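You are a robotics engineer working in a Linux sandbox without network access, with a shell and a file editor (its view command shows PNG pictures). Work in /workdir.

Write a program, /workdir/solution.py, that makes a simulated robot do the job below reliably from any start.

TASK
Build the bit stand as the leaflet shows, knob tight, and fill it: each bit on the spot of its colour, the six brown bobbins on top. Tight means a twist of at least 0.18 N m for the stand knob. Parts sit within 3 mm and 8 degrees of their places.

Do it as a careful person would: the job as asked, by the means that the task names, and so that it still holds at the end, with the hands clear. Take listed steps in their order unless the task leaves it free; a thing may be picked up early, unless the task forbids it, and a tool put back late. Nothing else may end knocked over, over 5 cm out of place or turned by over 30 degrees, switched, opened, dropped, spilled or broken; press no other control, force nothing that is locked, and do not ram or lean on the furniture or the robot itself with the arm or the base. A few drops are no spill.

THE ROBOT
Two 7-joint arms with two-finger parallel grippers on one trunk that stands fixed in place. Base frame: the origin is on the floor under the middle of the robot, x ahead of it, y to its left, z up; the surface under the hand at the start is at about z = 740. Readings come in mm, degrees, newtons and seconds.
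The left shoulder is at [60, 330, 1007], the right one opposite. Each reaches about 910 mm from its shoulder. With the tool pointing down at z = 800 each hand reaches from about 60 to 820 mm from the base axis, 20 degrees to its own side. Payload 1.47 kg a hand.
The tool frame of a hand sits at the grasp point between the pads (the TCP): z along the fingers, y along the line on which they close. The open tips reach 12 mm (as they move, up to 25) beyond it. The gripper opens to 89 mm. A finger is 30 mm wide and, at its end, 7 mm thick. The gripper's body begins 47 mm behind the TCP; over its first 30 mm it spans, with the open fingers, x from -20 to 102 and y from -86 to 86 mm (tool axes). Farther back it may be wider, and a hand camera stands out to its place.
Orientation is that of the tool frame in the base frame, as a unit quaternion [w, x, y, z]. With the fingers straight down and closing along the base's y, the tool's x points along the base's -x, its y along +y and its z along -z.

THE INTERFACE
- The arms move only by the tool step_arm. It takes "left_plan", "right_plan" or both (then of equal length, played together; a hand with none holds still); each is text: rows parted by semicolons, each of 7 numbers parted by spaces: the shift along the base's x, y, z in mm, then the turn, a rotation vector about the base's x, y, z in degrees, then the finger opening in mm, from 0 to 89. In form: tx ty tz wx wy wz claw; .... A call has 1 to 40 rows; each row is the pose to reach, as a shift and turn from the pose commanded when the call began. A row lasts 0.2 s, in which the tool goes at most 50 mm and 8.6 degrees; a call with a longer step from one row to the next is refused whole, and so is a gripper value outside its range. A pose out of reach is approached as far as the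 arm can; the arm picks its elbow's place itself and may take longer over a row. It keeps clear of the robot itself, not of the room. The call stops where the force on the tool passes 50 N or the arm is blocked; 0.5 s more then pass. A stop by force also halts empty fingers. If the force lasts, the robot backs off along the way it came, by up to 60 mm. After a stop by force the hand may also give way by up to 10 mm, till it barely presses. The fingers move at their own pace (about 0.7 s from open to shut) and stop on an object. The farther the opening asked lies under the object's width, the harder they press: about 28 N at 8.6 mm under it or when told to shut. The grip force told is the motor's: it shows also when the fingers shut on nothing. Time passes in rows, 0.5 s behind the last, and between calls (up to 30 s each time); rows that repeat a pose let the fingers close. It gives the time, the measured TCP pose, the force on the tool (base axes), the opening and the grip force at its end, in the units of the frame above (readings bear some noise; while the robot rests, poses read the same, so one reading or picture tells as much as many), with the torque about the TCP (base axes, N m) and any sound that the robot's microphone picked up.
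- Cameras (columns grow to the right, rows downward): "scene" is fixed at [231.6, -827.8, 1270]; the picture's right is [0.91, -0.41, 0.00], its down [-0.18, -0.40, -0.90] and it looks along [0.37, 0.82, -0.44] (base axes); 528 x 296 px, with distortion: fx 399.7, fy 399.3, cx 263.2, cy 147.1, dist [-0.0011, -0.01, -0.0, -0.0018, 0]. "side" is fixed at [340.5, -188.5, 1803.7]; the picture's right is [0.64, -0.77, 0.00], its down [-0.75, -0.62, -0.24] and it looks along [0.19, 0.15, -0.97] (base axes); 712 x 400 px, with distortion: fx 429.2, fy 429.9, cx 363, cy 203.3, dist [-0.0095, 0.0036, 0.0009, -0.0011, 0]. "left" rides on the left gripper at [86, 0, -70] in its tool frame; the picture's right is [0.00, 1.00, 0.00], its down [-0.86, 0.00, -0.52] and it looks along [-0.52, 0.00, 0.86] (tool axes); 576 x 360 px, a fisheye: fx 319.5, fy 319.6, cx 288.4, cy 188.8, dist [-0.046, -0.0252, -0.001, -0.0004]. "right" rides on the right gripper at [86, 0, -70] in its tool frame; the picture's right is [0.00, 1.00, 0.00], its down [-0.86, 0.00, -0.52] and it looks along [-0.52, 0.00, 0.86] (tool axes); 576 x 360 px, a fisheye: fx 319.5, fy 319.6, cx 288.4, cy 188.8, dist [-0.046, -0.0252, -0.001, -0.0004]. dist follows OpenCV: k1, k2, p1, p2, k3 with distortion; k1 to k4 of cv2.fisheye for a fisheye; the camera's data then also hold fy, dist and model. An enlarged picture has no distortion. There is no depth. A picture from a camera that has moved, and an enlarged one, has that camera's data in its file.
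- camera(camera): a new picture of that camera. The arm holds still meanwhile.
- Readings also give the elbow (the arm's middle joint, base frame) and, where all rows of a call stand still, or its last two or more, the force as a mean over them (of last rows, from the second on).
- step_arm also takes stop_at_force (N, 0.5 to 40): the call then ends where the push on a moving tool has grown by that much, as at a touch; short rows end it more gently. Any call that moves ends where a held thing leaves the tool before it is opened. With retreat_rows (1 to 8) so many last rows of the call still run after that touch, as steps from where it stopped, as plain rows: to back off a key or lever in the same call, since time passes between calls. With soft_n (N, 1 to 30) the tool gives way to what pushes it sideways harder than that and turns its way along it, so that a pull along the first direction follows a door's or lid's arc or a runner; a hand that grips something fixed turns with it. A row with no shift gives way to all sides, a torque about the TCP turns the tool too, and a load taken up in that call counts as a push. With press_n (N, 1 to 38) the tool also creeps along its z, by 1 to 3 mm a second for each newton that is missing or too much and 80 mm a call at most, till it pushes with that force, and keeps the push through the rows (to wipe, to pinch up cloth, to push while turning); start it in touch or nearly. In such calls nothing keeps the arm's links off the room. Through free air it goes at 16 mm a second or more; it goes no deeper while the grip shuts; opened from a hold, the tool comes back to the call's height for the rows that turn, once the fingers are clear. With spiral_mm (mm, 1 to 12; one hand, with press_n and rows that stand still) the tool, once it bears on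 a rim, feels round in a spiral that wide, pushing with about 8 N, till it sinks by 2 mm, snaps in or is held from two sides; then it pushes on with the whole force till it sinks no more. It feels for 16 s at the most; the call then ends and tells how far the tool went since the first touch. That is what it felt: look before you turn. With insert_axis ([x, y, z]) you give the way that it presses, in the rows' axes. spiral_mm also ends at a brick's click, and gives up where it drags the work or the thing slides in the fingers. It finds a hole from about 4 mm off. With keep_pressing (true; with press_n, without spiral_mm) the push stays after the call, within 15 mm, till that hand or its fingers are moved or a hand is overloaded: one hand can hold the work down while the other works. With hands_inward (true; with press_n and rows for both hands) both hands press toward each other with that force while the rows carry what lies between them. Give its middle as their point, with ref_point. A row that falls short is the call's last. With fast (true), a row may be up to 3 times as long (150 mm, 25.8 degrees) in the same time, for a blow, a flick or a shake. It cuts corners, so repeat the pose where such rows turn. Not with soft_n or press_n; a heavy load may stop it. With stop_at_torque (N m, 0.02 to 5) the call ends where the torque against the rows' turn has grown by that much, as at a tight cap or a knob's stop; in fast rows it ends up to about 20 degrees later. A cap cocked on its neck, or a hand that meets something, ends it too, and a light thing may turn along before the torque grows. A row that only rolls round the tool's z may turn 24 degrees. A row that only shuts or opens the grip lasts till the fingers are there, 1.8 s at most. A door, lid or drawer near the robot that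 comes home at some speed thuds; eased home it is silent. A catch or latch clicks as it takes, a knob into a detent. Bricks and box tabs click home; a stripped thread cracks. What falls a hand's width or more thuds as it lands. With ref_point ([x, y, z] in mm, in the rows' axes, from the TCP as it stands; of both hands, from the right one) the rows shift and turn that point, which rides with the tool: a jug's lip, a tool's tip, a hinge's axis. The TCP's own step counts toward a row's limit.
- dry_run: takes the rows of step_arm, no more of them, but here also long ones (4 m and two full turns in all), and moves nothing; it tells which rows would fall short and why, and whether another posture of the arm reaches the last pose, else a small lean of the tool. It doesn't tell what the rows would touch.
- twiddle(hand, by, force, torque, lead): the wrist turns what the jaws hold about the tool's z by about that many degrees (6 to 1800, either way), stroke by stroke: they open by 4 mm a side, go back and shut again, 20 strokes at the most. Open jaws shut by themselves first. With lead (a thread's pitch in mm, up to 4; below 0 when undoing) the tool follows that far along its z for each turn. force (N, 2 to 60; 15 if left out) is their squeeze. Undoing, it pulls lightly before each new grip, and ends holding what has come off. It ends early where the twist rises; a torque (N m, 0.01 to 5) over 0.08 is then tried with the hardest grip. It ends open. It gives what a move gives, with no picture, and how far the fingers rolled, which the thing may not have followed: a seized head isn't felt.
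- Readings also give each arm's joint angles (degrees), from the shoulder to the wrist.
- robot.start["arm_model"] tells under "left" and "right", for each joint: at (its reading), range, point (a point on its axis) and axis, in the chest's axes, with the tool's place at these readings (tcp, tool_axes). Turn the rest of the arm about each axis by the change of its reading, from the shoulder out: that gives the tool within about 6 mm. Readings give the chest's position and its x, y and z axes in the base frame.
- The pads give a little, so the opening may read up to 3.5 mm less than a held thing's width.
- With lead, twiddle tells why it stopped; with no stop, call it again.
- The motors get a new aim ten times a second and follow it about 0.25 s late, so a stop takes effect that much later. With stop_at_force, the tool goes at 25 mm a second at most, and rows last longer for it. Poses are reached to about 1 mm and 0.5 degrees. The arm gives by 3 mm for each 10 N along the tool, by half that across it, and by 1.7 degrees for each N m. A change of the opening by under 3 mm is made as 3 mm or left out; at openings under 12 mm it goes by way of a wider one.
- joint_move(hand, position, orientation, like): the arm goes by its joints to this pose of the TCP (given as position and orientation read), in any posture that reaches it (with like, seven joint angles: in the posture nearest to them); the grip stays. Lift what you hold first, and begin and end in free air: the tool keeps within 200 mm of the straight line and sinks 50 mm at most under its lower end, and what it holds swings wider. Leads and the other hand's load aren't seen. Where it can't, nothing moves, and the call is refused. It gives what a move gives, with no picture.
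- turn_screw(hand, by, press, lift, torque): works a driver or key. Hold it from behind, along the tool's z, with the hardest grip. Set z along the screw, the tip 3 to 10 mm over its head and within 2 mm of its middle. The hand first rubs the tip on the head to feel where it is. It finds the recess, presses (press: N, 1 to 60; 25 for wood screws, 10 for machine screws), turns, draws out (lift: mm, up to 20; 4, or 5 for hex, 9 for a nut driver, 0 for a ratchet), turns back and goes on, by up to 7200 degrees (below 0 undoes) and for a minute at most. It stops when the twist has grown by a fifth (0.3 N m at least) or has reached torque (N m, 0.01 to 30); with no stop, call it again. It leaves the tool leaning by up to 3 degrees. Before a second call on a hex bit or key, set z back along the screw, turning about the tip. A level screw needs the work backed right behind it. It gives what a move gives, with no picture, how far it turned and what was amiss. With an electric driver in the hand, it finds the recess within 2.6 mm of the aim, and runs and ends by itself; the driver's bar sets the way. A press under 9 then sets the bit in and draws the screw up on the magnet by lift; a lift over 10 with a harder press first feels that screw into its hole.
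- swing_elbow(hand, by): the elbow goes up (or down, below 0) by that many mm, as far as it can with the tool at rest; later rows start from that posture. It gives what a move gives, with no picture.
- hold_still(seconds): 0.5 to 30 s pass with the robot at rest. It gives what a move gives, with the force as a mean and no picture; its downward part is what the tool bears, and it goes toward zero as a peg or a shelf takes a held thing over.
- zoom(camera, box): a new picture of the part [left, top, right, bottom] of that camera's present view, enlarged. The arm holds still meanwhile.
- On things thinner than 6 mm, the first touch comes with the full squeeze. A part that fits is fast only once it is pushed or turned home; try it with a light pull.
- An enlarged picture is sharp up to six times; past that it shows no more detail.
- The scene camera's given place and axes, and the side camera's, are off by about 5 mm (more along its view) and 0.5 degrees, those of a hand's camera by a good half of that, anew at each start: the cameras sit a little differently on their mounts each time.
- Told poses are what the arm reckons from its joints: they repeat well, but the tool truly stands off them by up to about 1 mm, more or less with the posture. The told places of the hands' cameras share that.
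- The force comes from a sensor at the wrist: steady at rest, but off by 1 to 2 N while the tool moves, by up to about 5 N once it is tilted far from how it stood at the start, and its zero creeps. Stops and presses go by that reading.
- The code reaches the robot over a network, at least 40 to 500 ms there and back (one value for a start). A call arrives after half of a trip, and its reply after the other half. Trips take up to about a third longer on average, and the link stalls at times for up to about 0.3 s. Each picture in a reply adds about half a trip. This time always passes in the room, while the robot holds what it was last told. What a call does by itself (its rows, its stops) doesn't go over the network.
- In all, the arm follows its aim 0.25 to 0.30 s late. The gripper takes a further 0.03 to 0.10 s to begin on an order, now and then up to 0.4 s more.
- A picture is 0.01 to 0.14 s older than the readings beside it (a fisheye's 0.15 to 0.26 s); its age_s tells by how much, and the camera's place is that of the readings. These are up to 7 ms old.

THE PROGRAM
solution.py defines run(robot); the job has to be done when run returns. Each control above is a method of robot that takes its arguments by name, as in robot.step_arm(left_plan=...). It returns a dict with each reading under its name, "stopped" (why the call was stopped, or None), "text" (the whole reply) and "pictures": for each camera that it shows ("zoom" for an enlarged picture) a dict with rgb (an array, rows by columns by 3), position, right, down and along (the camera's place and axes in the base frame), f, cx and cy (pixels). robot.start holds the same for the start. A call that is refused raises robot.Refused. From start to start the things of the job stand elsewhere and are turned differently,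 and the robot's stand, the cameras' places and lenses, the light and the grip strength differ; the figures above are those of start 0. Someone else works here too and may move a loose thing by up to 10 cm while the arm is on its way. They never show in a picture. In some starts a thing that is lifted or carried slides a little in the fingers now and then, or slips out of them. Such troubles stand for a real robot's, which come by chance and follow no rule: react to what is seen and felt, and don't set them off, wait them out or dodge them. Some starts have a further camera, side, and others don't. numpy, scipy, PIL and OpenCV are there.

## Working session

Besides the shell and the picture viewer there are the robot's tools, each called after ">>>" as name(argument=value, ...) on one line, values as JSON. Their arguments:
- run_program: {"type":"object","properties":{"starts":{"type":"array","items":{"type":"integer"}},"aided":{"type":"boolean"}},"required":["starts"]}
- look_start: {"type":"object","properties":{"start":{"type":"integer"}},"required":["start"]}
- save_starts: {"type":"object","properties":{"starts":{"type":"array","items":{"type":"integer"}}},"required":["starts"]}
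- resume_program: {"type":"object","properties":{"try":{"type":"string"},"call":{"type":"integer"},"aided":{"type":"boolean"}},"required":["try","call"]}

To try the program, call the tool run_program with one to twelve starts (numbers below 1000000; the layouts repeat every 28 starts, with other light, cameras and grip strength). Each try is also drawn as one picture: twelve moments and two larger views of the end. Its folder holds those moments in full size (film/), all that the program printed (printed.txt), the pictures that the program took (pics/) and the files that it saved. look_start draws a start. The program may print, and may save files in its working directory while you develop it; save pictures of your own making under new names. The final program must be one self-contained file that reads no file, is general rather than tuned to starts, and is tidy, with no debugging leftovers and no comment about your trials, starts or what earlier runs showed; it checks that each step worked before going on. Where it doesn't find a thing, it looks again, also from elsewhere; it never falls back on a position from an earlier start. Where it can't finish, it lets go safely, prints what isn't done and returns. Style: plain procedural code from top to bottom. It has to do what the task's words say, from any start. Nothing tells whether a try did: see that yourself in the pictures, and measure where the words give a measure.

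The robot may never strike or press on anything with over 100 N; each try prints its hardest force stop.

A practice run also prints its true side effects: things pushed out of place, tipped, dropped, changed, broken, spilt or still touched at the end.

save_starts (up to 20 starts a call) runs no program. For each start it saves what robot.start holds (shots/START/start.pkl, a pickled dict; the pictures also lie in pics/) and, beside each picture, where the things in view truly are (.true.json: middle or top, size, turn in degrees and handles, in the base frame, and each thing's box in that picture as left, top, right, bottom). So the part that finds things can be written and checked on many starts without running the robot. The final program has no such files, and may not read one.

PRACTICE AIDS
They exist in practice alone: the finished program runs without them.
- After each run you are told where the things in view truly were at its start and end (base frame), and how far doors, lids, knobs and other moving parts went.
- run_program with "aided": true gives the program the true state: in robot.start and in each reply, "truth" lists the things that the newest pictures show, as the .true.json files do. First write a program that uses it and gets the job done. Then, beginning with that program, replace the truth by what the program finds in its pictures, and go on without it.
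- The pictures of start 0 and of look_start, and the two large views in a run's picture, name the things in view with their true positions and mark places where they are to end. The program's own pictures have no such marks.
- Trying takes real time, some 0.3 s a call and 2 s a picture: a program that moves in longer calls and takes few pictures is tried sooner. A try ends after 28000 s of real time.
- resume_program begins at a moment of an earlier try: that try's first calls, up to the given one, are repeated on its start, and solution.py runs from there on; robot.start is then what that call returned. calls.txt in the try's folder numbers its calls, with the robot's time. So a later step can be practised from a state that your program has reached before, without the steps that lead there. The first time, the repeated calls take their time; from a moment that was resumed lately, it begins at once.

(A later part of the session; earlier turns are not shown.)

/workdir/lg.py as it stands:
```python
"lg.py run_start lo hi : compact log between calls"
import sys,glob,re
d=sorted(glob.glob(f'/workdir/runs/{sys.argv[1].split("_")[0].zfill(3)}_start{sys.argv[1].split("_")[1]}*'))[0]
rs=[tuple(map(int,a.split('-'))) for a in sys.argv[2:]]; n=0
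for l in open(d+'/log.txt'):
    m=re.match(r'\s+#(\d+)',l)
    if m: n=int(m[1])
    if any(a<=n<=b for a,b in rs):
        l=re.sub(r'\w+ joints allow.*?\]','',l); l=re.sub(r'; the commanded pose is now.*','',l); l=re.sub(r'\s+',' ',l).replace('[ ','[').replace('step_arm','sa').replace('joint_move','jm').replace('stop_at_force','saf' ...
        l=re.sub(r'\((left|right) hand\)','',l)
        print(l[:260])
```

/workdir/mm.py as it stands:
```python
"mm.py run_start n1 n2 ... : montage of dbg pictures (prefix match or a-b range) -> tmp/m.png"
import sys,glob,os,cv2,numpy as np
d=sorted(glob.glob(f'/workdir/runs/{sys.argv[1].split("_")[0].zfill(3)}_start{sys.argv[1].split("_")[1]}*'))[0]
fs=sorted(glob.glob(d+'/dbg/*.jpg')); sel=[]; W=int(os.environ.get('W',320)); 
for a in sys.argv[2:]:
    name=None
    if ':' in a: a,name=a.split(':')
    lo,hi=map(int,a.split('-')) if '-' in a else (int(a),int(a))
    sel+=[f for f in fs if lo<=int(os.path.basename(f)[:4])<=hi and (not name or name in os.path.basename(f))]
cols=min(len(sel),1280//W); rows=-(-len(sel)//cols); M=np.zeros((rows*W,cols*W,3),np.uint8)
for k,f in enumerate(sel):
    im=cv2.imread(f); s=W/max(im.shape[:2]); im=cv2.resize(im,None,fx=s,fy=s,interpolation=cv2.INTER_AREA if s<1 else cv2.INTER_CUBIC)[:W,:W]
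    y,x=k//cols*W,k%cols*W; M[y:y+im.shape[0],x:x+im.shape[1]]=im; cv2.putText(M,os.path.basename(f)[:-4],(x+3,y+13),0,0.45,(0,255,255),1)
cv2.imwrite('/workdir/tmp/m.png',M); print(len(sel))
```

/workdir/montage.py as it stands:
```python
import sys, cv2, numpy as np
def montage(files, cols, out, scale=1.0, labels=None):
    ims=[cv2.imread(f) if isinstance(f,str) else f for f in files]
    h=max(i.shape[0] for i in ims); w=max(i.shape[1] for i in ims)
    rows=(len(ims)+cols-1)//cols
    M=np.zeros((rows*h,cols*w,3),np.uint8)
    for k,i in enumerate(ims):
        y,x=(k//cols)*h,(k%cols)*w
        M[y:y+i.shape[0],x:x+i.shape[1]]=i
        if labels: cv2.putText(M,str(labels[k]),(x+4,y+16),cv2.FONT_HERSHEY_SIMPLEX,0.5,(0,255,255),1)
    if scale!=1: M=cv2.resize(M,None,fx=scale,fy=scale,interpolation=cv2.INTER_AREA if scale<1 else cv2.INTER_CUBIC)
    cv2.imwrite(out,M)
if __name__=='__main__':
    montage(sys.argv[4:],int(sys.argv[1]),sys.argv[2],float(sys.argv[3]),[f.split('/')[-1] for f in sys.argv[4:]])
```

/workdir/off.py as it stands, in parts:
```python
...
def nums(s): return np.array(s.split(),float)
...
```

View /workdir/tmp/m.png

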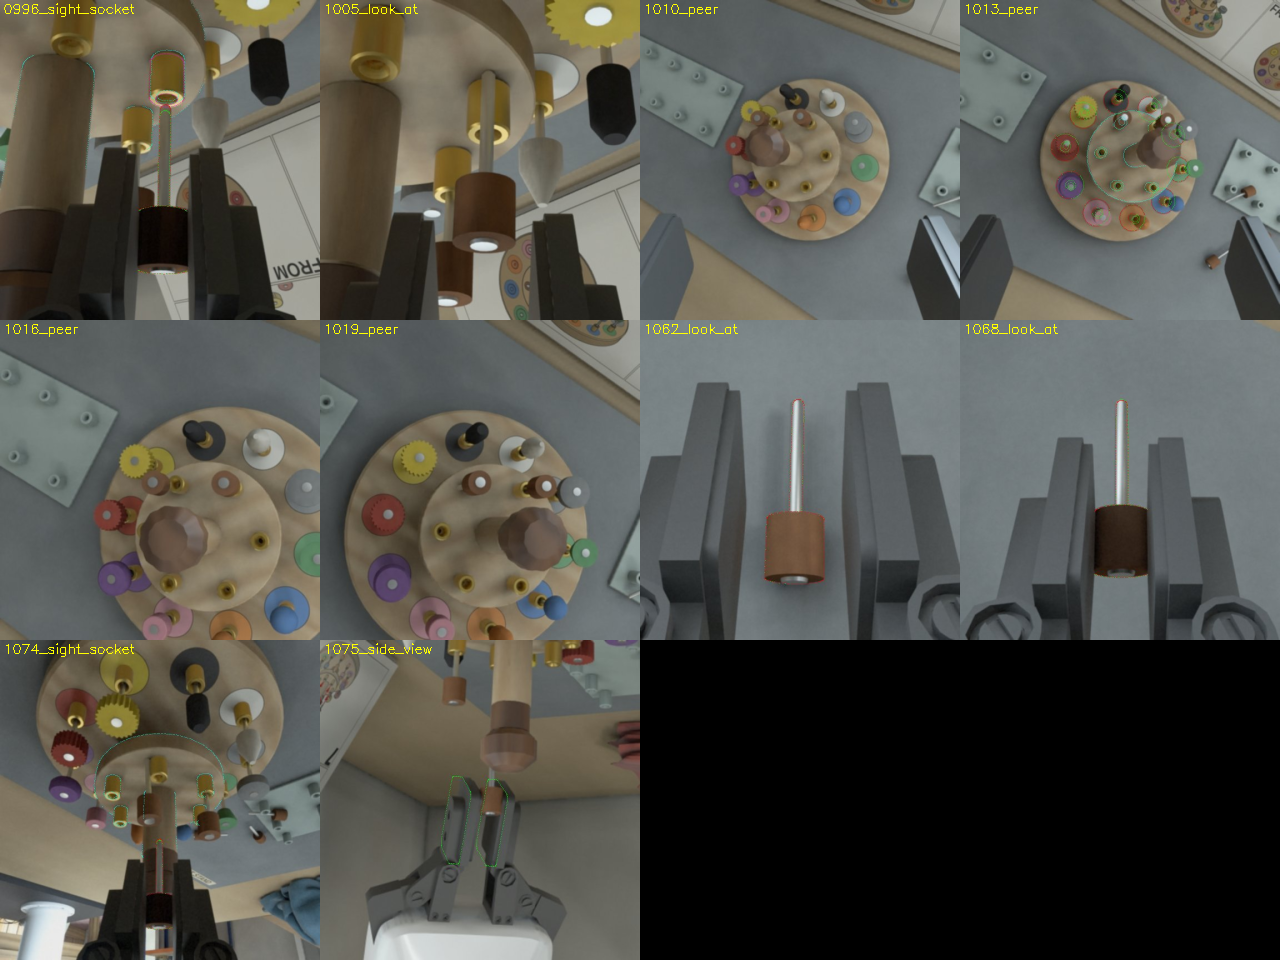

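```bash
cd /workdir && python lg.py 21_6 958-997 | cut -c1-220; W=420 python mm.py 21_6 960-993
```

```text
 #958 sa l6 t2039 p[640.5 -17.8 973.7] w17.6 g0.1 F[-0.6 -0.6 -0.4] M-0.01 J[18 47 5 52 27 84 81] 
=== brown bobbin call 958 t2039 real 2570 cpu 93 
 #959 jm l t2041 p[450. 495.2 1014. ] w17.6 g0.1 F[0.1 -0.8 0.2] M-0.01 J[-30 -5 -6 116 25 79 64] 
 #960 jm r t2044 p[703.8 -343.4 980.3] w88.8 g0.0 F[-0.5 -0.2 0.3] M0.01 J[-8 14 6 111 31 23 -27] 
 #963 jm r t2048 p[698.4 -248.1 979.9] w88.8 g0.0 F[-0.6 0.1 0.1] M0.03 J[15 14 -7 111 -31 23 28] 
 stock 0.3s brown81@747,-292,754/0.0 
 plan_fitting 0.4s <kind=brown p=[747.27 -291.6 754.26] R=[-0.99 0.13 0.02] score=0.81> [[left], [right, <kind=brown p=[-11. 0. 20.] R=[-0.5 0. -0.87] lean=30 station=0.00>, [735.89 -290.05 773.99], z[0.85 -0.12 -0.52]]]
 #966 sa r3 t2052 p[698.6 -247.8 980.4] w17.6 g0.0 F[-0.6 -0.1 0.1] M0.03 J[15 14 -6 111 -31 23 27] 
 #967 jm r t2055 p[735.6 -289.6 975. ] w17.6 g0.1 F[-0.8 -0.4 0.2] M0.11 J[35 26 -26 118 33 -19 -12] 
 #968 sa r6 {'saf': 5} t2063 p[736.9 -290.5 805.9] w17.6 g0.0 F[-0.5 0. 0.1] M0.07 J[20 48 -11 114 20 -39 1] 
 fit hover_over n[970] d[0.2 -0.77 0. ] t[-0.08 -0.59 0.02] s0.75 
 fit hover_over n[970] d[-0.01 0. 0. ] t[0.03 0.18 0.09] s0.74 
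 #971 sa r1 t2066 p[734.8 -290.7 806.6] w17.6 g0.0 F[-0.9 -0.2 0.4] M0.09 J[19 48 -10 115 19 -40 2] 
 #972 sa r12 {'saf': 3} t2069 p[735.5 -290.5 776. ] w17.6 g0.1 F[-1. 0. 2.9] M0.07 J[18 53 -10 112 19 -43 3] 
 #973 sa r3 t2071 p[735.3 -292.3 775.8] w12.3 g27.9 F[-1.2 -1. 3.1] M0.06 J[18 53 -10 112 19 -43 3] 
 #974 sa r2 t2072 p[735.3 -290.5 822.8] w12.3 g27.6 F[-0.6 -0.4 0. ] M0.11 J[20 45 -11 116 20 -38 1] 
 #975 sa r1 t2073 p[735.4 -293.6 826.3] w12.3 g27.7 F[-0.6 -0.3 0.1] M0.08 J[19 45 -11 116 19 -38 1] 
 fit check_grip n[977] d[0.94 0.01 0.19] t[-1.17 2.75 0.24] s0.73 
 fit check_grip n[977] d[1.01 0.02 -0.17] t[0.46 3.46 0.21] s0.73 
 grip <kind=brown p=[-12.09 -0.13 22.08] R=[-0.45 -0. -0.89] lean=30 station=0.00 hand=right> 
 #978 sa r6 t2077 p[734.7 -292.5 975.6] w12.3 g27.9 F[-0.5 -0.2 0.1] M0.08 J[32 25 -24 118 30 -20 -11] 
 #979 jm r t2079 p[718.7 -26.6 992.5] w12.3 g27.8 F[-0.3 -0.1 0.3] M0.01 J[36 28 -12 90 2 27 -49] 
 #980 jm r t2081 p[626.6 3.3 975.2] w12.3 g27.4 F[-0.5 -0.1 0.5] M0.04 J[42 37 -4 68 -26 75 -86] 
 #981 sa r6 {'saf': 5} t2084 p[626.3 2.5 914.1] w12.3 g28.3 F[-0.9 -0.1 0.2] M0.06 J[41 39 -4 75 -27 67 -82] 
 #984 sa l3 t2088 p[450. 494.9 1014.1] w88.5 g0.0 F[0.1 -0.4 0.3] M-0.03 J[-30 -5 -6 116 25 79 64] 
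 fit side_view n[985] d[-2.63 -0.15 -3.54] t[0. 0. 0.] s0.48 
 fit check_grip n[983] d[0.02 -0.01 0.06] t[0.61 0.15 -0.77] s0.80 
 fit check_grip n[983] d[-0.03 0.08 -0.21] t[4.27 3.35 0.01] s0.86 
 grip <kind=brown p=[-12.13 -0.12 22.03] R=[-0.46 -0.01 -0.89] lean=30 station=0.00 hand=right> 
 fit sight_stand n[983] d[0.6 -0.78 1.58] t[0. 0. 0.49] s0.71 
 #986 sa r1 {'saf': 4} t2090 p[626.7 2. 879.6] w12.3 g27.7 F[-1.2 -0.1 0. ] M0.07 J[41 40 -4 77 -28 63 -80] 
 fit check_grip n[988] d[0. 0.02 -0.06] t[-0.33 -0.04 -1.66] s0.73 
 fit check_grip n[988] d[-2.13 2.44 0.86] t[1.91 1.62 0.02] s0.82 
 grip <kind=brown p=[-12.08 -0.1 22.08] R=[-0.46 -0. -0.89] lean=30 station=0.00 hand=right> 
 fit sight_stand n[983, 988] d[-0.25 0.1 0.49] t[0. 0. -0.23] s0.71 
 fit sight_socket n[988] d[0. -0.67 0.85] t[0. 0. 0.] s0.75 
 #989 sa r35 {'saf': 9, 'soft_n': 1.5} t2100 p[627. 1.9 874.5] w12.3 g27.9 F[-0.9 -0.1 3. ] M0.06 J[41 41 -4 78 -28 63 -80] 
 sunk [-0.17 -0.34 0.63] 
 #990 sa r2 t2101 p[626.6 1.5 916.2] w12.3 g27.9 F[-0.9 -0.2 0. ] M0.06 J[41 38 -3 75 -27 68 -82] 
 fit side_view n[993] d[-2.64 -0.16 -3.58] t[0. 0. 0.] s0.43 
 fit check_grip n[992] d[-0.01 -0.03 0.07] t[0.52 0.29 -0.35] s0.79 
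 fit check_grip n[992] d[0.05 -0.11 -0.26] t[4.03 3.3 0.02] s0.86 
 grip <kind=brown p=[-12.13 -0.13 22.03] R=[-0.47 -0.01 -0.88] lean=30 station=0.00 hand=right> 
 fit sight_stand n[992] d[0.18 -0.07 1.58] t[0. 0. 0.28] s0.72 
 #994 sa r1 {'saf': 4} t2105 p[627.1 1.9 879.3] w12.3 g27.5 F[-0.7 0. 0.3] M0.04 J[41 40 -3 77 -28 64 -80] 
 fit check_grip n[996] d[0.01 0.03 -0.05] t[-0.48 -0.33 -0.55] s0.72 
 fit check_grip n[996] d[-2.14 2.5 0.88] t[1.69 1.41 0.01] s0.81 
 grip <kind=brown p=[-12.09 -0.11 22.07] R=[-0.46 -0. -0.89] lean=30 station=0.00 hand=right> 
 fit sight_stand n[992, 996] d[-0.09 0.24 0.54] t[0. 0. 0.02] s0.72 
 fit sight_socket n[996] d[0.12 -0.59 0.89] t[0. 0. 0.] s0.75 
 #997 sa r1 t2108 p[627.1 2.1 879.6] w12.3 g28.3 F[-0.8 0. 0.2] M0.05 J[41 40 -3 77 -28 64 -80] 
9
```

```bash
cd /workdir && cat > t31.py <<'EOF'
"per push: scores of tight and slid fits, side view used, outcome"
import sys,glob,re,numpy as np
from off import nums
rows=[]
for d in sorted(glob.glob(f'runs/{sys.argv[1]}_start*')):
    L=open(d+'/log.txt').read().split('\n'); kind=None; fits=[]; n=0; push=0
    for i,l in enumerate(L):
        m=re.match(r'\s+#(\d+)',l)
        if m: n=int(m[1])
        m=re.match(r'=== (\w+)',l)
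        if m: kind=m[1]; push=0; fits=[]
        if 'fit side_view' in l: fits=[]; sv=float(l.split('s')[-1])
        m=re.match(r'\s+fit check_grip n\[(.*?)\] d\[(.*?)\] t\[(.*?)\] s(.*)',l)
        if m: fits.append((m[1],nums(m[2]),nums(m[3]),float(m[4])))
        m=re.match(r'\s+sunk \[(.*?)\]',l)
        if m and fits:
            s=nums(m[1]); j=i
            while True:
                nx=[k for k in range(j+1,j+3) if 'sunk' in L[k]]
                if not nx: break
                j=nx[0]
            s=nums(re.search(r'\[(.*?)\]',L[j])[1]); push+=1
            seat=[x for x in L[j:j+6] if 'seat' in x]
            side=len(fits)>4
            a,b=fits[0],fits[1]; c,e=fits[-2],fits[-1]
            f=lambda t,s_:f'{t[3]:.2f}>{s_[3]:.2f} d{np.linalg.norm(s_[1]):.1f} t{np.linalg.norm(s_[2]):.1f}'
            print(d[9:],n,f'{kind:7s}',push,'side' if side else '----',f'{sv:.2f}',(f'{fits[2][3]:.2f}/{fits[3][3]:.2f}' if side else '         '),'|',f(a,b),'|',f(c,e),'|','IN  ' if s[2]>5 else 'miss',s,seat[0].split(kind)[1].replace('array','') if seat and s[2]>5 else '')
            fits=[]
EOF
python t31.py 021 > tmp/push.txt; wc -l tmp/push.txt; echo; awk '{k=$5" "($0~/miss/?"miss":"in")" "($4==1?"first":"later"); c[k]++} END{for(k in c) print k,c[k]}' tmp/push.txt; grep -B0 -A1 miss tmp/push.txt | grep -v '^--' | cut -c1-170
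```

```text
187 tmp/push.txt

side miss first 8
side miss later 8
---- in later 4
---- miss first 5
side in first 108
---- miss later 5
side in later 7
---- in first 42
start1 550 red     1 ---- 0.47           | 0.77>0.78 d2.4 t0.4 | 0.74>0.82 d2.0 t0.9 | miss [-0.27  0.23  0.03] 
start1 558 red     2 ---- 0.46           | 0.76>0.79 d2.3 t0.7 | 0.75>0.83 d2.1 t0.8 | IN   [-1.32 -1.44 13.3 ]  (([ 0.57,  0.29, -0.69]), 0.84)
start11 970 yellow  1 side 0.52 0.68/0.61 | 0.80>0.87 d3.2 t0.9 | 0.73>0.83 d2.5 t1.3 | miss [ 0.38 -0.38 -0.8 ] 
start11 980 yellow  2 side 0.52 0.66/0.69 | 0.79>0.87 d2.9 t0.6 | 0.83>0.83 d0.2 t0.7 | IN   [-0.04 -0.11 12.84]  (([0.95, 0.69, 0.14]), 0.72)
start13 417 red     1 side 0.48 0.74/0.61 | 0.77>0.85 d3.7 t0.4 | 0.68>0.70 d2.9 t1.3 | miss [ 0.01  0.07 -0.61] 
start13 427 red     2 side 0.49 0.73/0.63 | 0.77>0.77 d4.1 t2.8 | 0.67>0.69 d3.1 t1.0 | miss [-0.75 -0.93 -0.83] 
start13 437 red     3 side 0.51 0.73/0.64 | 0.80>0.80 d1.4 t1.1 | 0.69>0.69 d5.7 t1.9 | miss [-0.74 -1.   -0.28] 
start13 446 red     4 side 0.53 0.73/0.65 | 0.77>0.85 d3.3 t1.7 | 0.68>0.69 d4.4 t2.1 | IN   [ 2.37  1.2  12.07]  (([-3.07, -1.59,  0.07]), 0.72)
start13 482 yellow  1 ---- 0.44           | 0.75>0.84 d3.0 t0.6 | 0.64>0.74 d2.5 t1.2 | miss [-0.76  0.1  -0.54] 
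start13 491 yellow  2 ---- 0.43           | 0.74>0.85 d3.1 t0.7 | 0.68>0.74 d1.9 t1.9 | IN   [-0.9  -1.42 12.47]  (([ 0.95,  1.8 , -0.23]), 0.67)
start2 300 pink    1 side 0.57 0.78/0.72 | 0.77>0.83 d3.4 t2.5 | 0.75>0.81 d3.8 t6.6 | miss [ 0.86  0.25 -0.18] 
start2 308 pink    2 side 0.55 0.89/0.79 | 0.78>0.84 d4.3 t2.9 | 0.80>0.82 d1.9 t2.1 | IN   [-0.95  0.7  13.78]  (([-1.1 ,  1.22,  0.54]), 0.82)
start2 346 purple  1 side 0.53 0.83/0.80 | 0.80>0.80 d3.4 t1.5 | 0.76>0.80 d4.6 t3.7 | miss [ 1.84 -0.19  0.88] 
start2 356 purple  2 side 0.54 0.89/0.79 | 0.76>0.80 d5.6 t3.7 | 0.75>0.81 d3.2 t2.1 | IN   [-1.67  0.91 13.41]  (([-0.38,  0.84, -0.1 ]), 0.88)
start2 457 yellow  1 ---- 0.49           | 0.77>0.85 d4.2 t8.3 | 0.72>0.83 d3.3 t1.3 | miss [-0.5  -0.12 -0.74] 
start2 474 yellow  2 ---- 0.49           | 0.83>0.87 d8.1 t5.8 | 0.84>0.83 d5.7 t2.6 | IN   [-0.23 -1.05 12.84]  (([0.66, 1.69, 0.3 ]), 0.79)
start3 452 red     1 side 0.47 0.73/0.65 | 0.76>0.83 d3.4 t0.5 | 0.71>0.82 d2.9 t2.1 | miss [-0.1  -0.05 -0.27] 
start3 461 red     2 side 0.48 0.71/0.62 | 0.74>0.82 d3.3 t0.8 | 0.70>0.80 d3.0 t1.8 | miss [-0.71 -1.83  0.26] 
start3 471 red     3 side 0.49 0.72/0.61 | 0.75>0.72 d2.8 t7.0 | 0.71>0.81 d3.0 t1.7 | IN   [-2.37 -2.02 12.55]  (([ 0.83,  0.49, -0.29]), 0.74)
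start3 949 brown   1 side 0.41 0.87/0.76 | 0.73>0.74 d1.2 t1.9 | 0.63>0.71 d1.9 t1.3 | miss [ 1.25 -0.17  0.99] 
start3 961 brown   2 side 0.36 0.88/0.77 | 0.76>0.76 d2.7 t1.4 | 0.64>0.69 d2.7 t1.3 | IN   [ 1.1  -1.18 14.16]  None
start4 970 brown   1 side 0.54 0.67/0.68 | 0.75>0.77 d3.3 t1.3 | 0.80>0.83 d1.3 t2.6 | miss [ 0.2  -0.38 -1.14] 
start4 980 brown   2 side 0.53 0.75/0.71 | 0.73>0.79 d4.7 t1.7 | 0.70>0.65 d2.7 t7.0 | IN   [ 0.81 -0.47 12.07]  (([ 1.14, -2.01, -0.21]), 0.74)
start6 516 black   1 ---- 0.53           | 0.68>0.76 d1.5 t4.9 | 0.73>0.82 d2.4 t2.8 | miss [0.39 0.3  0.2 ] 
start6 525 black   2 ---- 0.52           | 0.68>0.76 d1.6 t4.5 | 0.71>0.82 d2.4 t2.9 | miss [-0.32  0.37  0.32] 
start6 534 black   3 ---- 0.50           | 0.67>0.76 d1.4 t4.5 | 0.71>0.80 d2.4 t2.2 | miss [-1.2   2.18  0.08] 
start6 543 black   4 ---- 0.50           | 0.70>0.76 d1.5 t4.1 | 0.68>0.79 d2.4 t2.6 | miss [ 1.61 -0.62  0.16] 
start6 552 black   5 ---- 0.52           | 0.69>0.73 d1.9 t5.6 | 0.69>0.80 d2.5 t2.8 | miss [-0.86  0.73  0.25] 
start6 561 black   6 ---- 0.51           | 0.68>0.75 d1.7 t4.2 | 0.71>0.81 d2.4 t2.9 | miss [-0.7  -0.1   0.57] 
start6 627 black   1 ---- 0.55           | 0.76>0.80 d1.3 t3.2 | 0.81>0.83 d1.9 t1.1 | IN   [-0.77 -0.07 13.26]  (([ 0.86, -1.19, -0.15]), 0.89)
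start6 989 brown   1 ---- 0.48           | 0.80>0.86 d0.2 t5.4 | 0.73>0.82 d3.4 t2.5 | miss [-0.17 -0.34  0.63] 
start6 999 brown   2 ---- 0.43           | 0.79>0.86 d0.3 t5.2 | 0.72>0.81 d3.4 t2.2 | IN   [ 0.92 -1.65 13.77]  None
start6 1227 brown   1 side 0.48 0.66/0.78 | 0.83>0.83 d0.9 t5.1 | 0.79>0.81 d1.4 t0.9 | miss [-0.09 -0.07  0.88] 
start6 1238 brown   2 side 0.48 0.59/0.79 | 0.83>0.82 d0.6 t0.7 | 0.77>0.82 d1.6 t0.2 | miss [ 0.33 -0.18  0.93] 
start6 1250 brown   3 side 0.49 0.86/0.84 | 0.83>0.84 d0.8 t0.3 | 0.75>0.79 d1.5 t0.8 | miss [ 1.66 -0.94  0.58] 
start6 1260 brown   4 side 0.50 0.69/0.82 | 0.82>0.81 d2.0 t0.8 | 0.81>0.84 d1.6 t0.2 | miss [-0.25  0.65  0.71] 
start6 1270 brown   5 side 0.48 0.82/0.83 | 0.82>0.81 d0.9 t0.2 | 0.71>0.81 d1.8 t0.3 | miss [ 2.21 -0.18  0.7 ] 
start6 1278 brown   6 side 0.50 0.72/0.80 | 0.83>0.82 d0.9 t0.8 | 0.72>0.81 d2.0 t0.4 | miss [ 0.21 -0.72  0.74] 
start6 1322 brown   1 side 0.50 0.72/0.80 | 0.84>0.84 d1.4 t2.4 | 0.79>0.79 d0.5 t0.8 | IN   [-0.57 -0.12 13.24]  (([0.  , 0.6 , 0.02]), 0.72)
```

```bash
cd /workdir && grep " 1 .*IN " tmp/push.txt | python -c "
import sys,re
R=[]
for l in sys.stdin:
    m=re.findall(r'([\d.]+)>([\d.]+) d([\d.]+) t([\d.]+)',l); g=[float(b)-float(a) for a,b,_,_ in m]
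    R.append((g[0]+g[1],l.rstrip()[:165]))
R.sort(reverse=True)
for g,l in R[:32]: print(l)
import numpy as np; print(np.percentile([r[0] for r in R],[10,25,50,75,90]))
"
```

```text
start4 490 yellow  1 ---- 0.51           | 0.79>0.87 d4.2 t1.1 | 0.75>0.85 d2.6 t1.5 | IN   [-2.08 -1.52 13.11]  (([ 1.13,  1.28, -0.43]), 0.75)
start3 653 white   1 ---- 0.46           | 0.76>0.84 d6.5 t3.2 | 0.65>0.75 d5.6 t2.2 | IN   [-0.66 -0.95 12.41]  (([0.59, 0.4 , 0.27]), 0.73)
start8 518 red     1 side 0.49 0.72/0.62 | 0.78>0.84 d3.2 t0.7 | 0.70>0.81 d3.1 t1.8 | IN   [-2.32 -2.04 12.71]  (([ 0.67,  0.48, -0.76]), 0.76)
start6 477 yellow  1 ---- 0.52           | 0.78>0.86 d2.9 t0.6 | 0.74>0.83 d2.2 t1.2 | IN   [-1.78 -1.41 12.07]  (([0.86, 1.57, 0.76]), 0.73)
start1 654 black   1 side 0.43 0.64/0.65 | 0.68>0.73 d2.5 t2.0 | 0.71>0.82 d2.8 t2.2 | IN   [ 1.02  0.78 12.02]  (([ 0.31,  0.46, -0.34]), 0.92)
start1 95 grey    1 side 0.49 0.59/0.58 | 0.68>0.71 d2.6 t0.7 | 0.64>0.75 d4.0 t1.7 | IN   [ 0.25  0.12 12.32]  None
start4 429 red     1 side 0.50 0.77/0.76 | 0.79>0.84 d4.3 t1.0 | 0.73>0.81 d2.7 t1.3 | IN   [-0.6  -0.06 13.44]  (([-1.11,  0.13, -0.84]), 0.74)
start1 1041 brown   1 side 0.63 0.77/0.82 | 0.85>0.89 d3.7 t3.5 | 0.70>0.78 d2.3 t2.3 | IN   [-0.35  0.16 13.26]  (([ 0.23, -0.01, -0.24]), 0.85)
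start4 1090 brown   1 side 0.46 0.67/0.68 | 0.69>0.71 d6.7 t9.4 | 0.68>0.78 d3.2 t4.0 | IN   [ 1.02  0.9  12.58]  (([ 1.02,  0.52, -0.21]), 0.8)
start11 1080 white   1 ---- 0.48           | 0.72>0.82 d4.4 t3.5 | 0.73>0.75 d3.3 t3.5 | IN   [ 0.04  0.19 13.7 ]  (([-0.21, -0.47,  0.33]), 0.74)
start10 507 black   1 ---- 0.58           | 0.79>0.86 d4.0 t1.4 | 0.81>0.86 d2.4 t1.1 | IN   [-0.97 -0.34 12.61]  (([-0.25, -0.91, -0.59]), 0.91)
start7 354 blue    1 side 0.60 0.68/0.74 | 0.82>0.86 d5.4 t10.8 | 0.70>0.77 d4.2 t5.4 | IN   [ 0.32  1.01 12.94]  (([ 1.06, -1.  , -0.26]), 0.78)
start10 408 red     1 side 0.52 0.71/0.59 | 0.82>0.84 d1.6 t0.7 | 0.68>0.77 d2.8 t0.3 | IN   [-2.07 -1.87 12.58]  (([ 1.  ,  0.56, -0.12]), 0.73)
start6 1190 brown   1 side 0.60 0.45/0.61 | 0.78>0.82 d3.4 t4.3 | 0.63>0.70 d2.8 t2.8 | IN   [-0.05  0.17 13.49]  (([ 0.3 , -0.51, -0.17]), 0.83)
start9 290 pink    1 side 0.58 0.80/0.77 | 0.77>0.82 d2.4 t3.1 | 0.76>0.81 d1.7 t3.6 | IN   [-1.77  0.75 12.45]  (([ 1.44, -0.56,  0.6 ]), 0.78)
start6 355 purple  1 side 0.47 0.79/0.72 | 0.81>0.88 d4.2 t0.4 | 0.81>0.84 d1.2 t2.4 | IN   [-1.36 -0.51 12.7 ]  (([-0.27, -0.51, -0.57]), 0.87)
start2 170 blue    1 side 0.53 0.64/0.67 | 0.74>0.79 d4.6 t6.9 | 0.71>0.75 d3.3 t5.2 | IN   [ 0.44  0.39 12.53]  (([-0.49, -0.26,  0.41]), 0.77)
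start10 595 white   1 side 0.61 0.77/0.75 | 0.80>0.81 d0.8 t3.7 | 0.58>0.66 d3.9 t1.3 | IN   [-0.73 -0.95 11.3 ]  (([-0.75,  0.62,  0.75]), 0.55)
start8 274 blue    1 side 0.56 0.72/0.71 | 0.70>0.75 d4.5 t3.8 | 0.76>0.79 d1.3 t2.1 | IN   [ 0.25  0.02 12.69]  (([ 0.  , -0.11, -0.13]), 0.8)
start3 1198 brown   1 side 0.51 0.79/0.81 | 0.86>0.86 d0.6 t1.1 | 0.72>0.80 d3.4 t2.5 | IN   [-0.05 -0.45 13.53]  (([-1.02,  0.68, -0.42]), 0.77)
start10 227 orange  1 side 0.57 0.75/0.76 | 0.74>0.77 d2.9 t1.4 | 0.77>0.81 d3.0 t1.6 | IN   [ 0.45 -0.25 12.23]  (([0.28, 0.23, 0.07]), 0.85)
start3 556 yellow  1 side 0.50 0.67/0.60 | 0.82>0.86 d2.2 t0.2 | 0.79>0.82 d1.7 t0.7 | IN   [-1.67 -0.74 12.57]  (([1.16, 1.89, 0.34]), 0.72)
start10 1135 brown   1 side 0.57 0.55/0.66 | 0.77>0.78 d3.4 t4.6 | 0.66>0.72 d3.2 t2.7 | IN   [ 0.55  0.5  12.91]  (([ 0.14, -0.07, -0.04]), 0.78)
start8 396 pink    1 side 0.55 0.73/0.76 | 0.75>0.79 d4.3 t4.2 | 0.78>0.80 d1.3 t1.5 | IN   [ 0.35  0.41 13.05]  (([-0.01, -0.44,  0.49]), 0.81)
start8 335 orange  1 side 0.56 0.75/0.77 | 0.75>0.81 d3.3 t3.1 | 0.84>0.84 d0.2 t0.7 | IN   [ 0.17  0.25 13.14]  (([-0.66,  0.29, -0.38]), 0.87)
start6 417 red     1 side 0.50 0.74/0.66 | 0.85>0.87 d1.4 t0.6 | 0.76>0.80 d1.5 t0.4 | IN   [-1.16  0.01 13.3 ]  (([ 0.53,  0.29, -0.36]), 0.74)
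start11 1402 brown   1 ---- 0.52           | 0.72>0.78 d3.1 t0.9 | 0.62>0.62 d2.9 t8.8 | IN   [-0.43  0.93 12.55]  (([-0.98,  0.53, -0.47]), 0.74)
start6 627 black   1 ---- 0.55           | 0.76>0.80 d1.3 t3.2 | 0.81>0.83 d1.9 t1.1 | IN   [-0.77 -0.07 13.26]  (([ 0.86, -1.19, -0.15]), 0.89)
start13 551 black   1 ---- 0.43           | 0.83>0.84 d2.3 t1.6 | 0.78>0.83 d1.2 t1.0 | IN   [-0.77 -0.93 12.75]  (([ 0.23,  0.05, -0.2 ]), 0.9)
start13 222 blue    1 side 0.60 0.73/0.75 | 0.73>0.78 d4.4 t2.9 | 0.81>0.82 d1.5 t1.6 | IN   [-0.47 -0.21 13.26]  (([ 1.06, -0.51, -0.84]), 0.8)
start1 929 brown   1 side 0.54 0.63/0.57 | 0.75>0.79 d1.9 t0.4 | 0.67>0.69 d0.7 t0.6 | IN   [-1.47 -1.05 12.15]  (([0.3 , 1.48, 0.01]), 0.83)
start1 457 purple  1 side 0.49 0.78/0.63 | 0.84>0.86 d1.9 t0.3 | 0.81>0.85 d1.3 t0.5 | IN   [-0.82 -0.57 13.05]  (([-1.1 , -0.36, -0.28]), 0.88)
[-0.01  0.    0.02  0.05  0.1 ]
```

```bash
cd /workdir && python lg.py 21_2 530-570 | grep -vE "fit (check_grip|side_view|sight_stand|find_base|find_stand)" | cut -c1-200; python lg.py 21_3 1205-1243 | grep -E "stock|plan|===" | cut -c1-200; W=420 python mm.py 21_2 556-570; cp tmp/m.png tmp/m1.png;  W=420 python mm.py 21_3 965-982 1232-1237; python -c "
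import cv2,numpy as np
a=cv2.imread('tmp/m1.png');b=cv2.imread('tmp/m.png');w=max(a.shape[1],b.shape[1]);f=lambda i:np.pad(i,((0,0),(0,w-i.shape[1]),(0,0)));cv2.imwrite('tmp/m.png',np.vstack([f(a),f(b)]))"
```

```text
 #532 sa l1 t1023 p[740.5 220.5 806.3] w18.4 g0.1 F[-1.1 0.2 0.5] M0.14 J[-15 49 14 91 82 48 -133] 
 #533 sa l12 {'saf': 3} t1026 p[740.9 220.7 773.4] w18.4 g0.1 F[-1. -0.1 0.5] M0.13 J[-15 53 15 89 82 48 -135] 
 #534 sa l3 t1028 p[741. 220.7 773.5] w11.2 g27.9 F[-0.6 0. 0.8] M0.1 J[-15 53 15 89 82 48 -135] 
 #535 sa l2 t1029 p[740.3 220.7 822.8] w11.2 g27.4 F[-0.8 0.2 0.5] M0.07 J[-15 47 15 92 81 48 -131] 
 grip <kind=white p=[-11.04 -0.04 18.04] R=[-0.43 0.01 -0.9 ] lean=25 station=0.00 hand=left> 
 #538 sa l6 t1032 p[740.4 221. 974. ] w11.2 g28.2 F[-0.8 0. 0.4] M0.09 J[-15 31 14 94 74 52 -114] 
 #539 jm REFUSED it found no way there; nothing moved 
 #539 jm l t1035 p[710.3 76.4 984.4] w11.2 g27.9 F[-0.6 0.1 0.5] M0.07 J[2 38 9 73 48 66 -11] 
 #540 jm l t1038 p[663.8 -12.3 974.7] w11.2 g27.8 F[-0.8 0.4 0.6] M0.06 J[20 47 4 52 23 79 92] 
 #541 sa l6 {'saf': 5} t1039 p[669.9 -14.7 959.7] w0.0 g22.7 F[-0.2 0.2 1.1] M0.02 J[20 49 4 50 23 78 92] STOP row 1 : the held thing left the tool 
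white bit: the part slipped out of the fingers 
 #542 sa l6 t1041 p[664. -12.5 974.7] w0.0 g23.3 F[-0.2 0.3 0.5] M0.02 J[20 46 4 52 23 79 92] 
=== white bit call 542 t1041 real 1204 cpu 53 
 #543 sa r3 t1043 p[449.6 -494.8 1015.1] w88.9 g0.1 F[0.2 -0.1 -0.5] M-0.01 J[-30 -5 -6 116 25 79 64] 
 #544 jm l t1045 p[449.6 494.9 1015.1] w0.0 g22.8 F[-0.3 -0.2 0.5] M0.02 J[-29 -5 -7 116 25 79 64] 
 #545 jm r t1048 p[653.4 -97.5 979.6] w88.9 g0.0 F[0.2 -0.4 -0.5] M0.01 J[13 13 8 113 32 21 -28] 
 #548 jm r t1052 p[619. -22.8 981.2] w88.9 g0.1 F[-0.3 0. -0.5] M-0.02 J[37 13 -7 112 -35 23 30] 
 seat white None 
 #551 jm r t1056 p[646. -89.1 980.6] w88.9 g0.1 F[0.2 0.1 -0.5] M-0.02 J[14 12 6 113 34 24 -31] 
 #554 jm r t1059 p[595. 9.2 980.5] w88.9 g0.1 F[0. 0.2 -0.3] M-0.04 J[40 12 -6 113 -34 24 30] 
 stock 2.0s brown82@717,118,756/-0.0 brown70@683,-140,755/-0.0 white68@635,-68,777/0.0 brown63@733,-149,756/-0.2 
 #557 jm r t1065 p[613.8 -132.1 981. ] w88.9 g0.1 F[-0.1 0.2 -0.6] M-0.05 J[13 4 6 123 38 22 -34] 
 #560 jm r t1069 p[573.7 -42.7 980.8] w88.9 g0.0 F[0.2 -0.3 -0.4] M0.0 J[30 4 2 122 -42 24 37] 
 stock 1.0s white66@635,-68,777/0.0 
 plan_fitting 0.3s <kind=white p=[635.36 -68.09 777.23] R=[-1. -0.08 0.01] score=0.66> [[left], None] 
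 plan_shifting 1.2s None 
white bit: the white part is hemmed in 
=== white bit call 562 t1070 real 1240 cpu 58 
 #563 jm r t1076 p[615.1 -132. 980.2] w88.9 g0.1 F[0.1 -0.1 -0.5] M-0.02 J[12 4 6 123 38 22 -34] 
 #566 jm r t1080 p[579.5 -54.3 979.7] w88.9 g0.1 F[0.1 -0.2 -0.3] M-0.01 J[28 4 1 124 -36 20 32] 
 stock 0.7s white67@635,-68,777/-0.0 
 plan_fitting 0.5s <kind=white p=[635.11 -68.3 777.2 ] R=[-1. -0.08 -0. ] score=0.67> [[left], None] 
Traceback (most recent call last): 
 File "/workdir/trial.py", line 83, in run 
 try: (MAIN[0] or M.run)(robot) 
 ~~~~~~~~~~~~~~~~~~^^^^^^^ 
 File "/workdir/main.py", line 1938, in run 
 if not do_step([job for job in world.jobs if job.step == step]): 
 ~~~~~~~^^^^^^^^^^^^^^^^^^^^^^^^^^^^^^^^^^^^^^^^^^^^^^^^^ 
 File "/workdir/main.py", line 1924, in do_step 
 work_on(job) 
 ~~~~~~~^^^^^ 
 File "/workdir/trial.py", line 63, in work_on 
 return w0(job) 
 File "/workdir/main.py", line 1876, in work_on 
 grasp = fitting or plan_shifting(part, resting_places(part, hands)) 
 ~~~~~~~~~~~~~^^^^^^^^^^^^^^^^^^^^^^^^^^^^^^^^^^^ 
 File "/workdir/trial.py", line 37, in g 
 t=time.time(); r=f(*a,**k); 
 ~^^^^^^^^ 
 File "/workdir/main.py", line 1337, in plan_shifting 
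 if rated and choices[0][0] > -1: 
 ~~~~~~~^^^ 
IndexError: list index out of range 
 
END calls 568 real 1252 cpu 60 
=== brown bobbin call 1205 t2445 real 2889 cpu 113 
 stock 2.9s brown69@624,34,777/-0.0 
 stock 0.5s brown69@624,34,777/0.0 
 plan_fitting 0.3s <kind=brown p=[623.82 34.25 777.27] R=[-0.46 0.89 0.03] score=0.69> [[left, right], None] 
 plan_shifting 1.3s None 
=== brown bobbin call 1237 t2486 real 2927 cpu 120 
 stock 0.6s brown70@624,34,777/-0.0 
 plan_fitting 0.3s <kind=brown p=[623.82 33.89 777.17] R=[-0.45 0.9 -0.01] score=0.70> [[left, right], None] 
 plan_shifting 1.3s None 
=== brown bobbin call 1243 t2498 real 2937 cpu 124 
5
7
```

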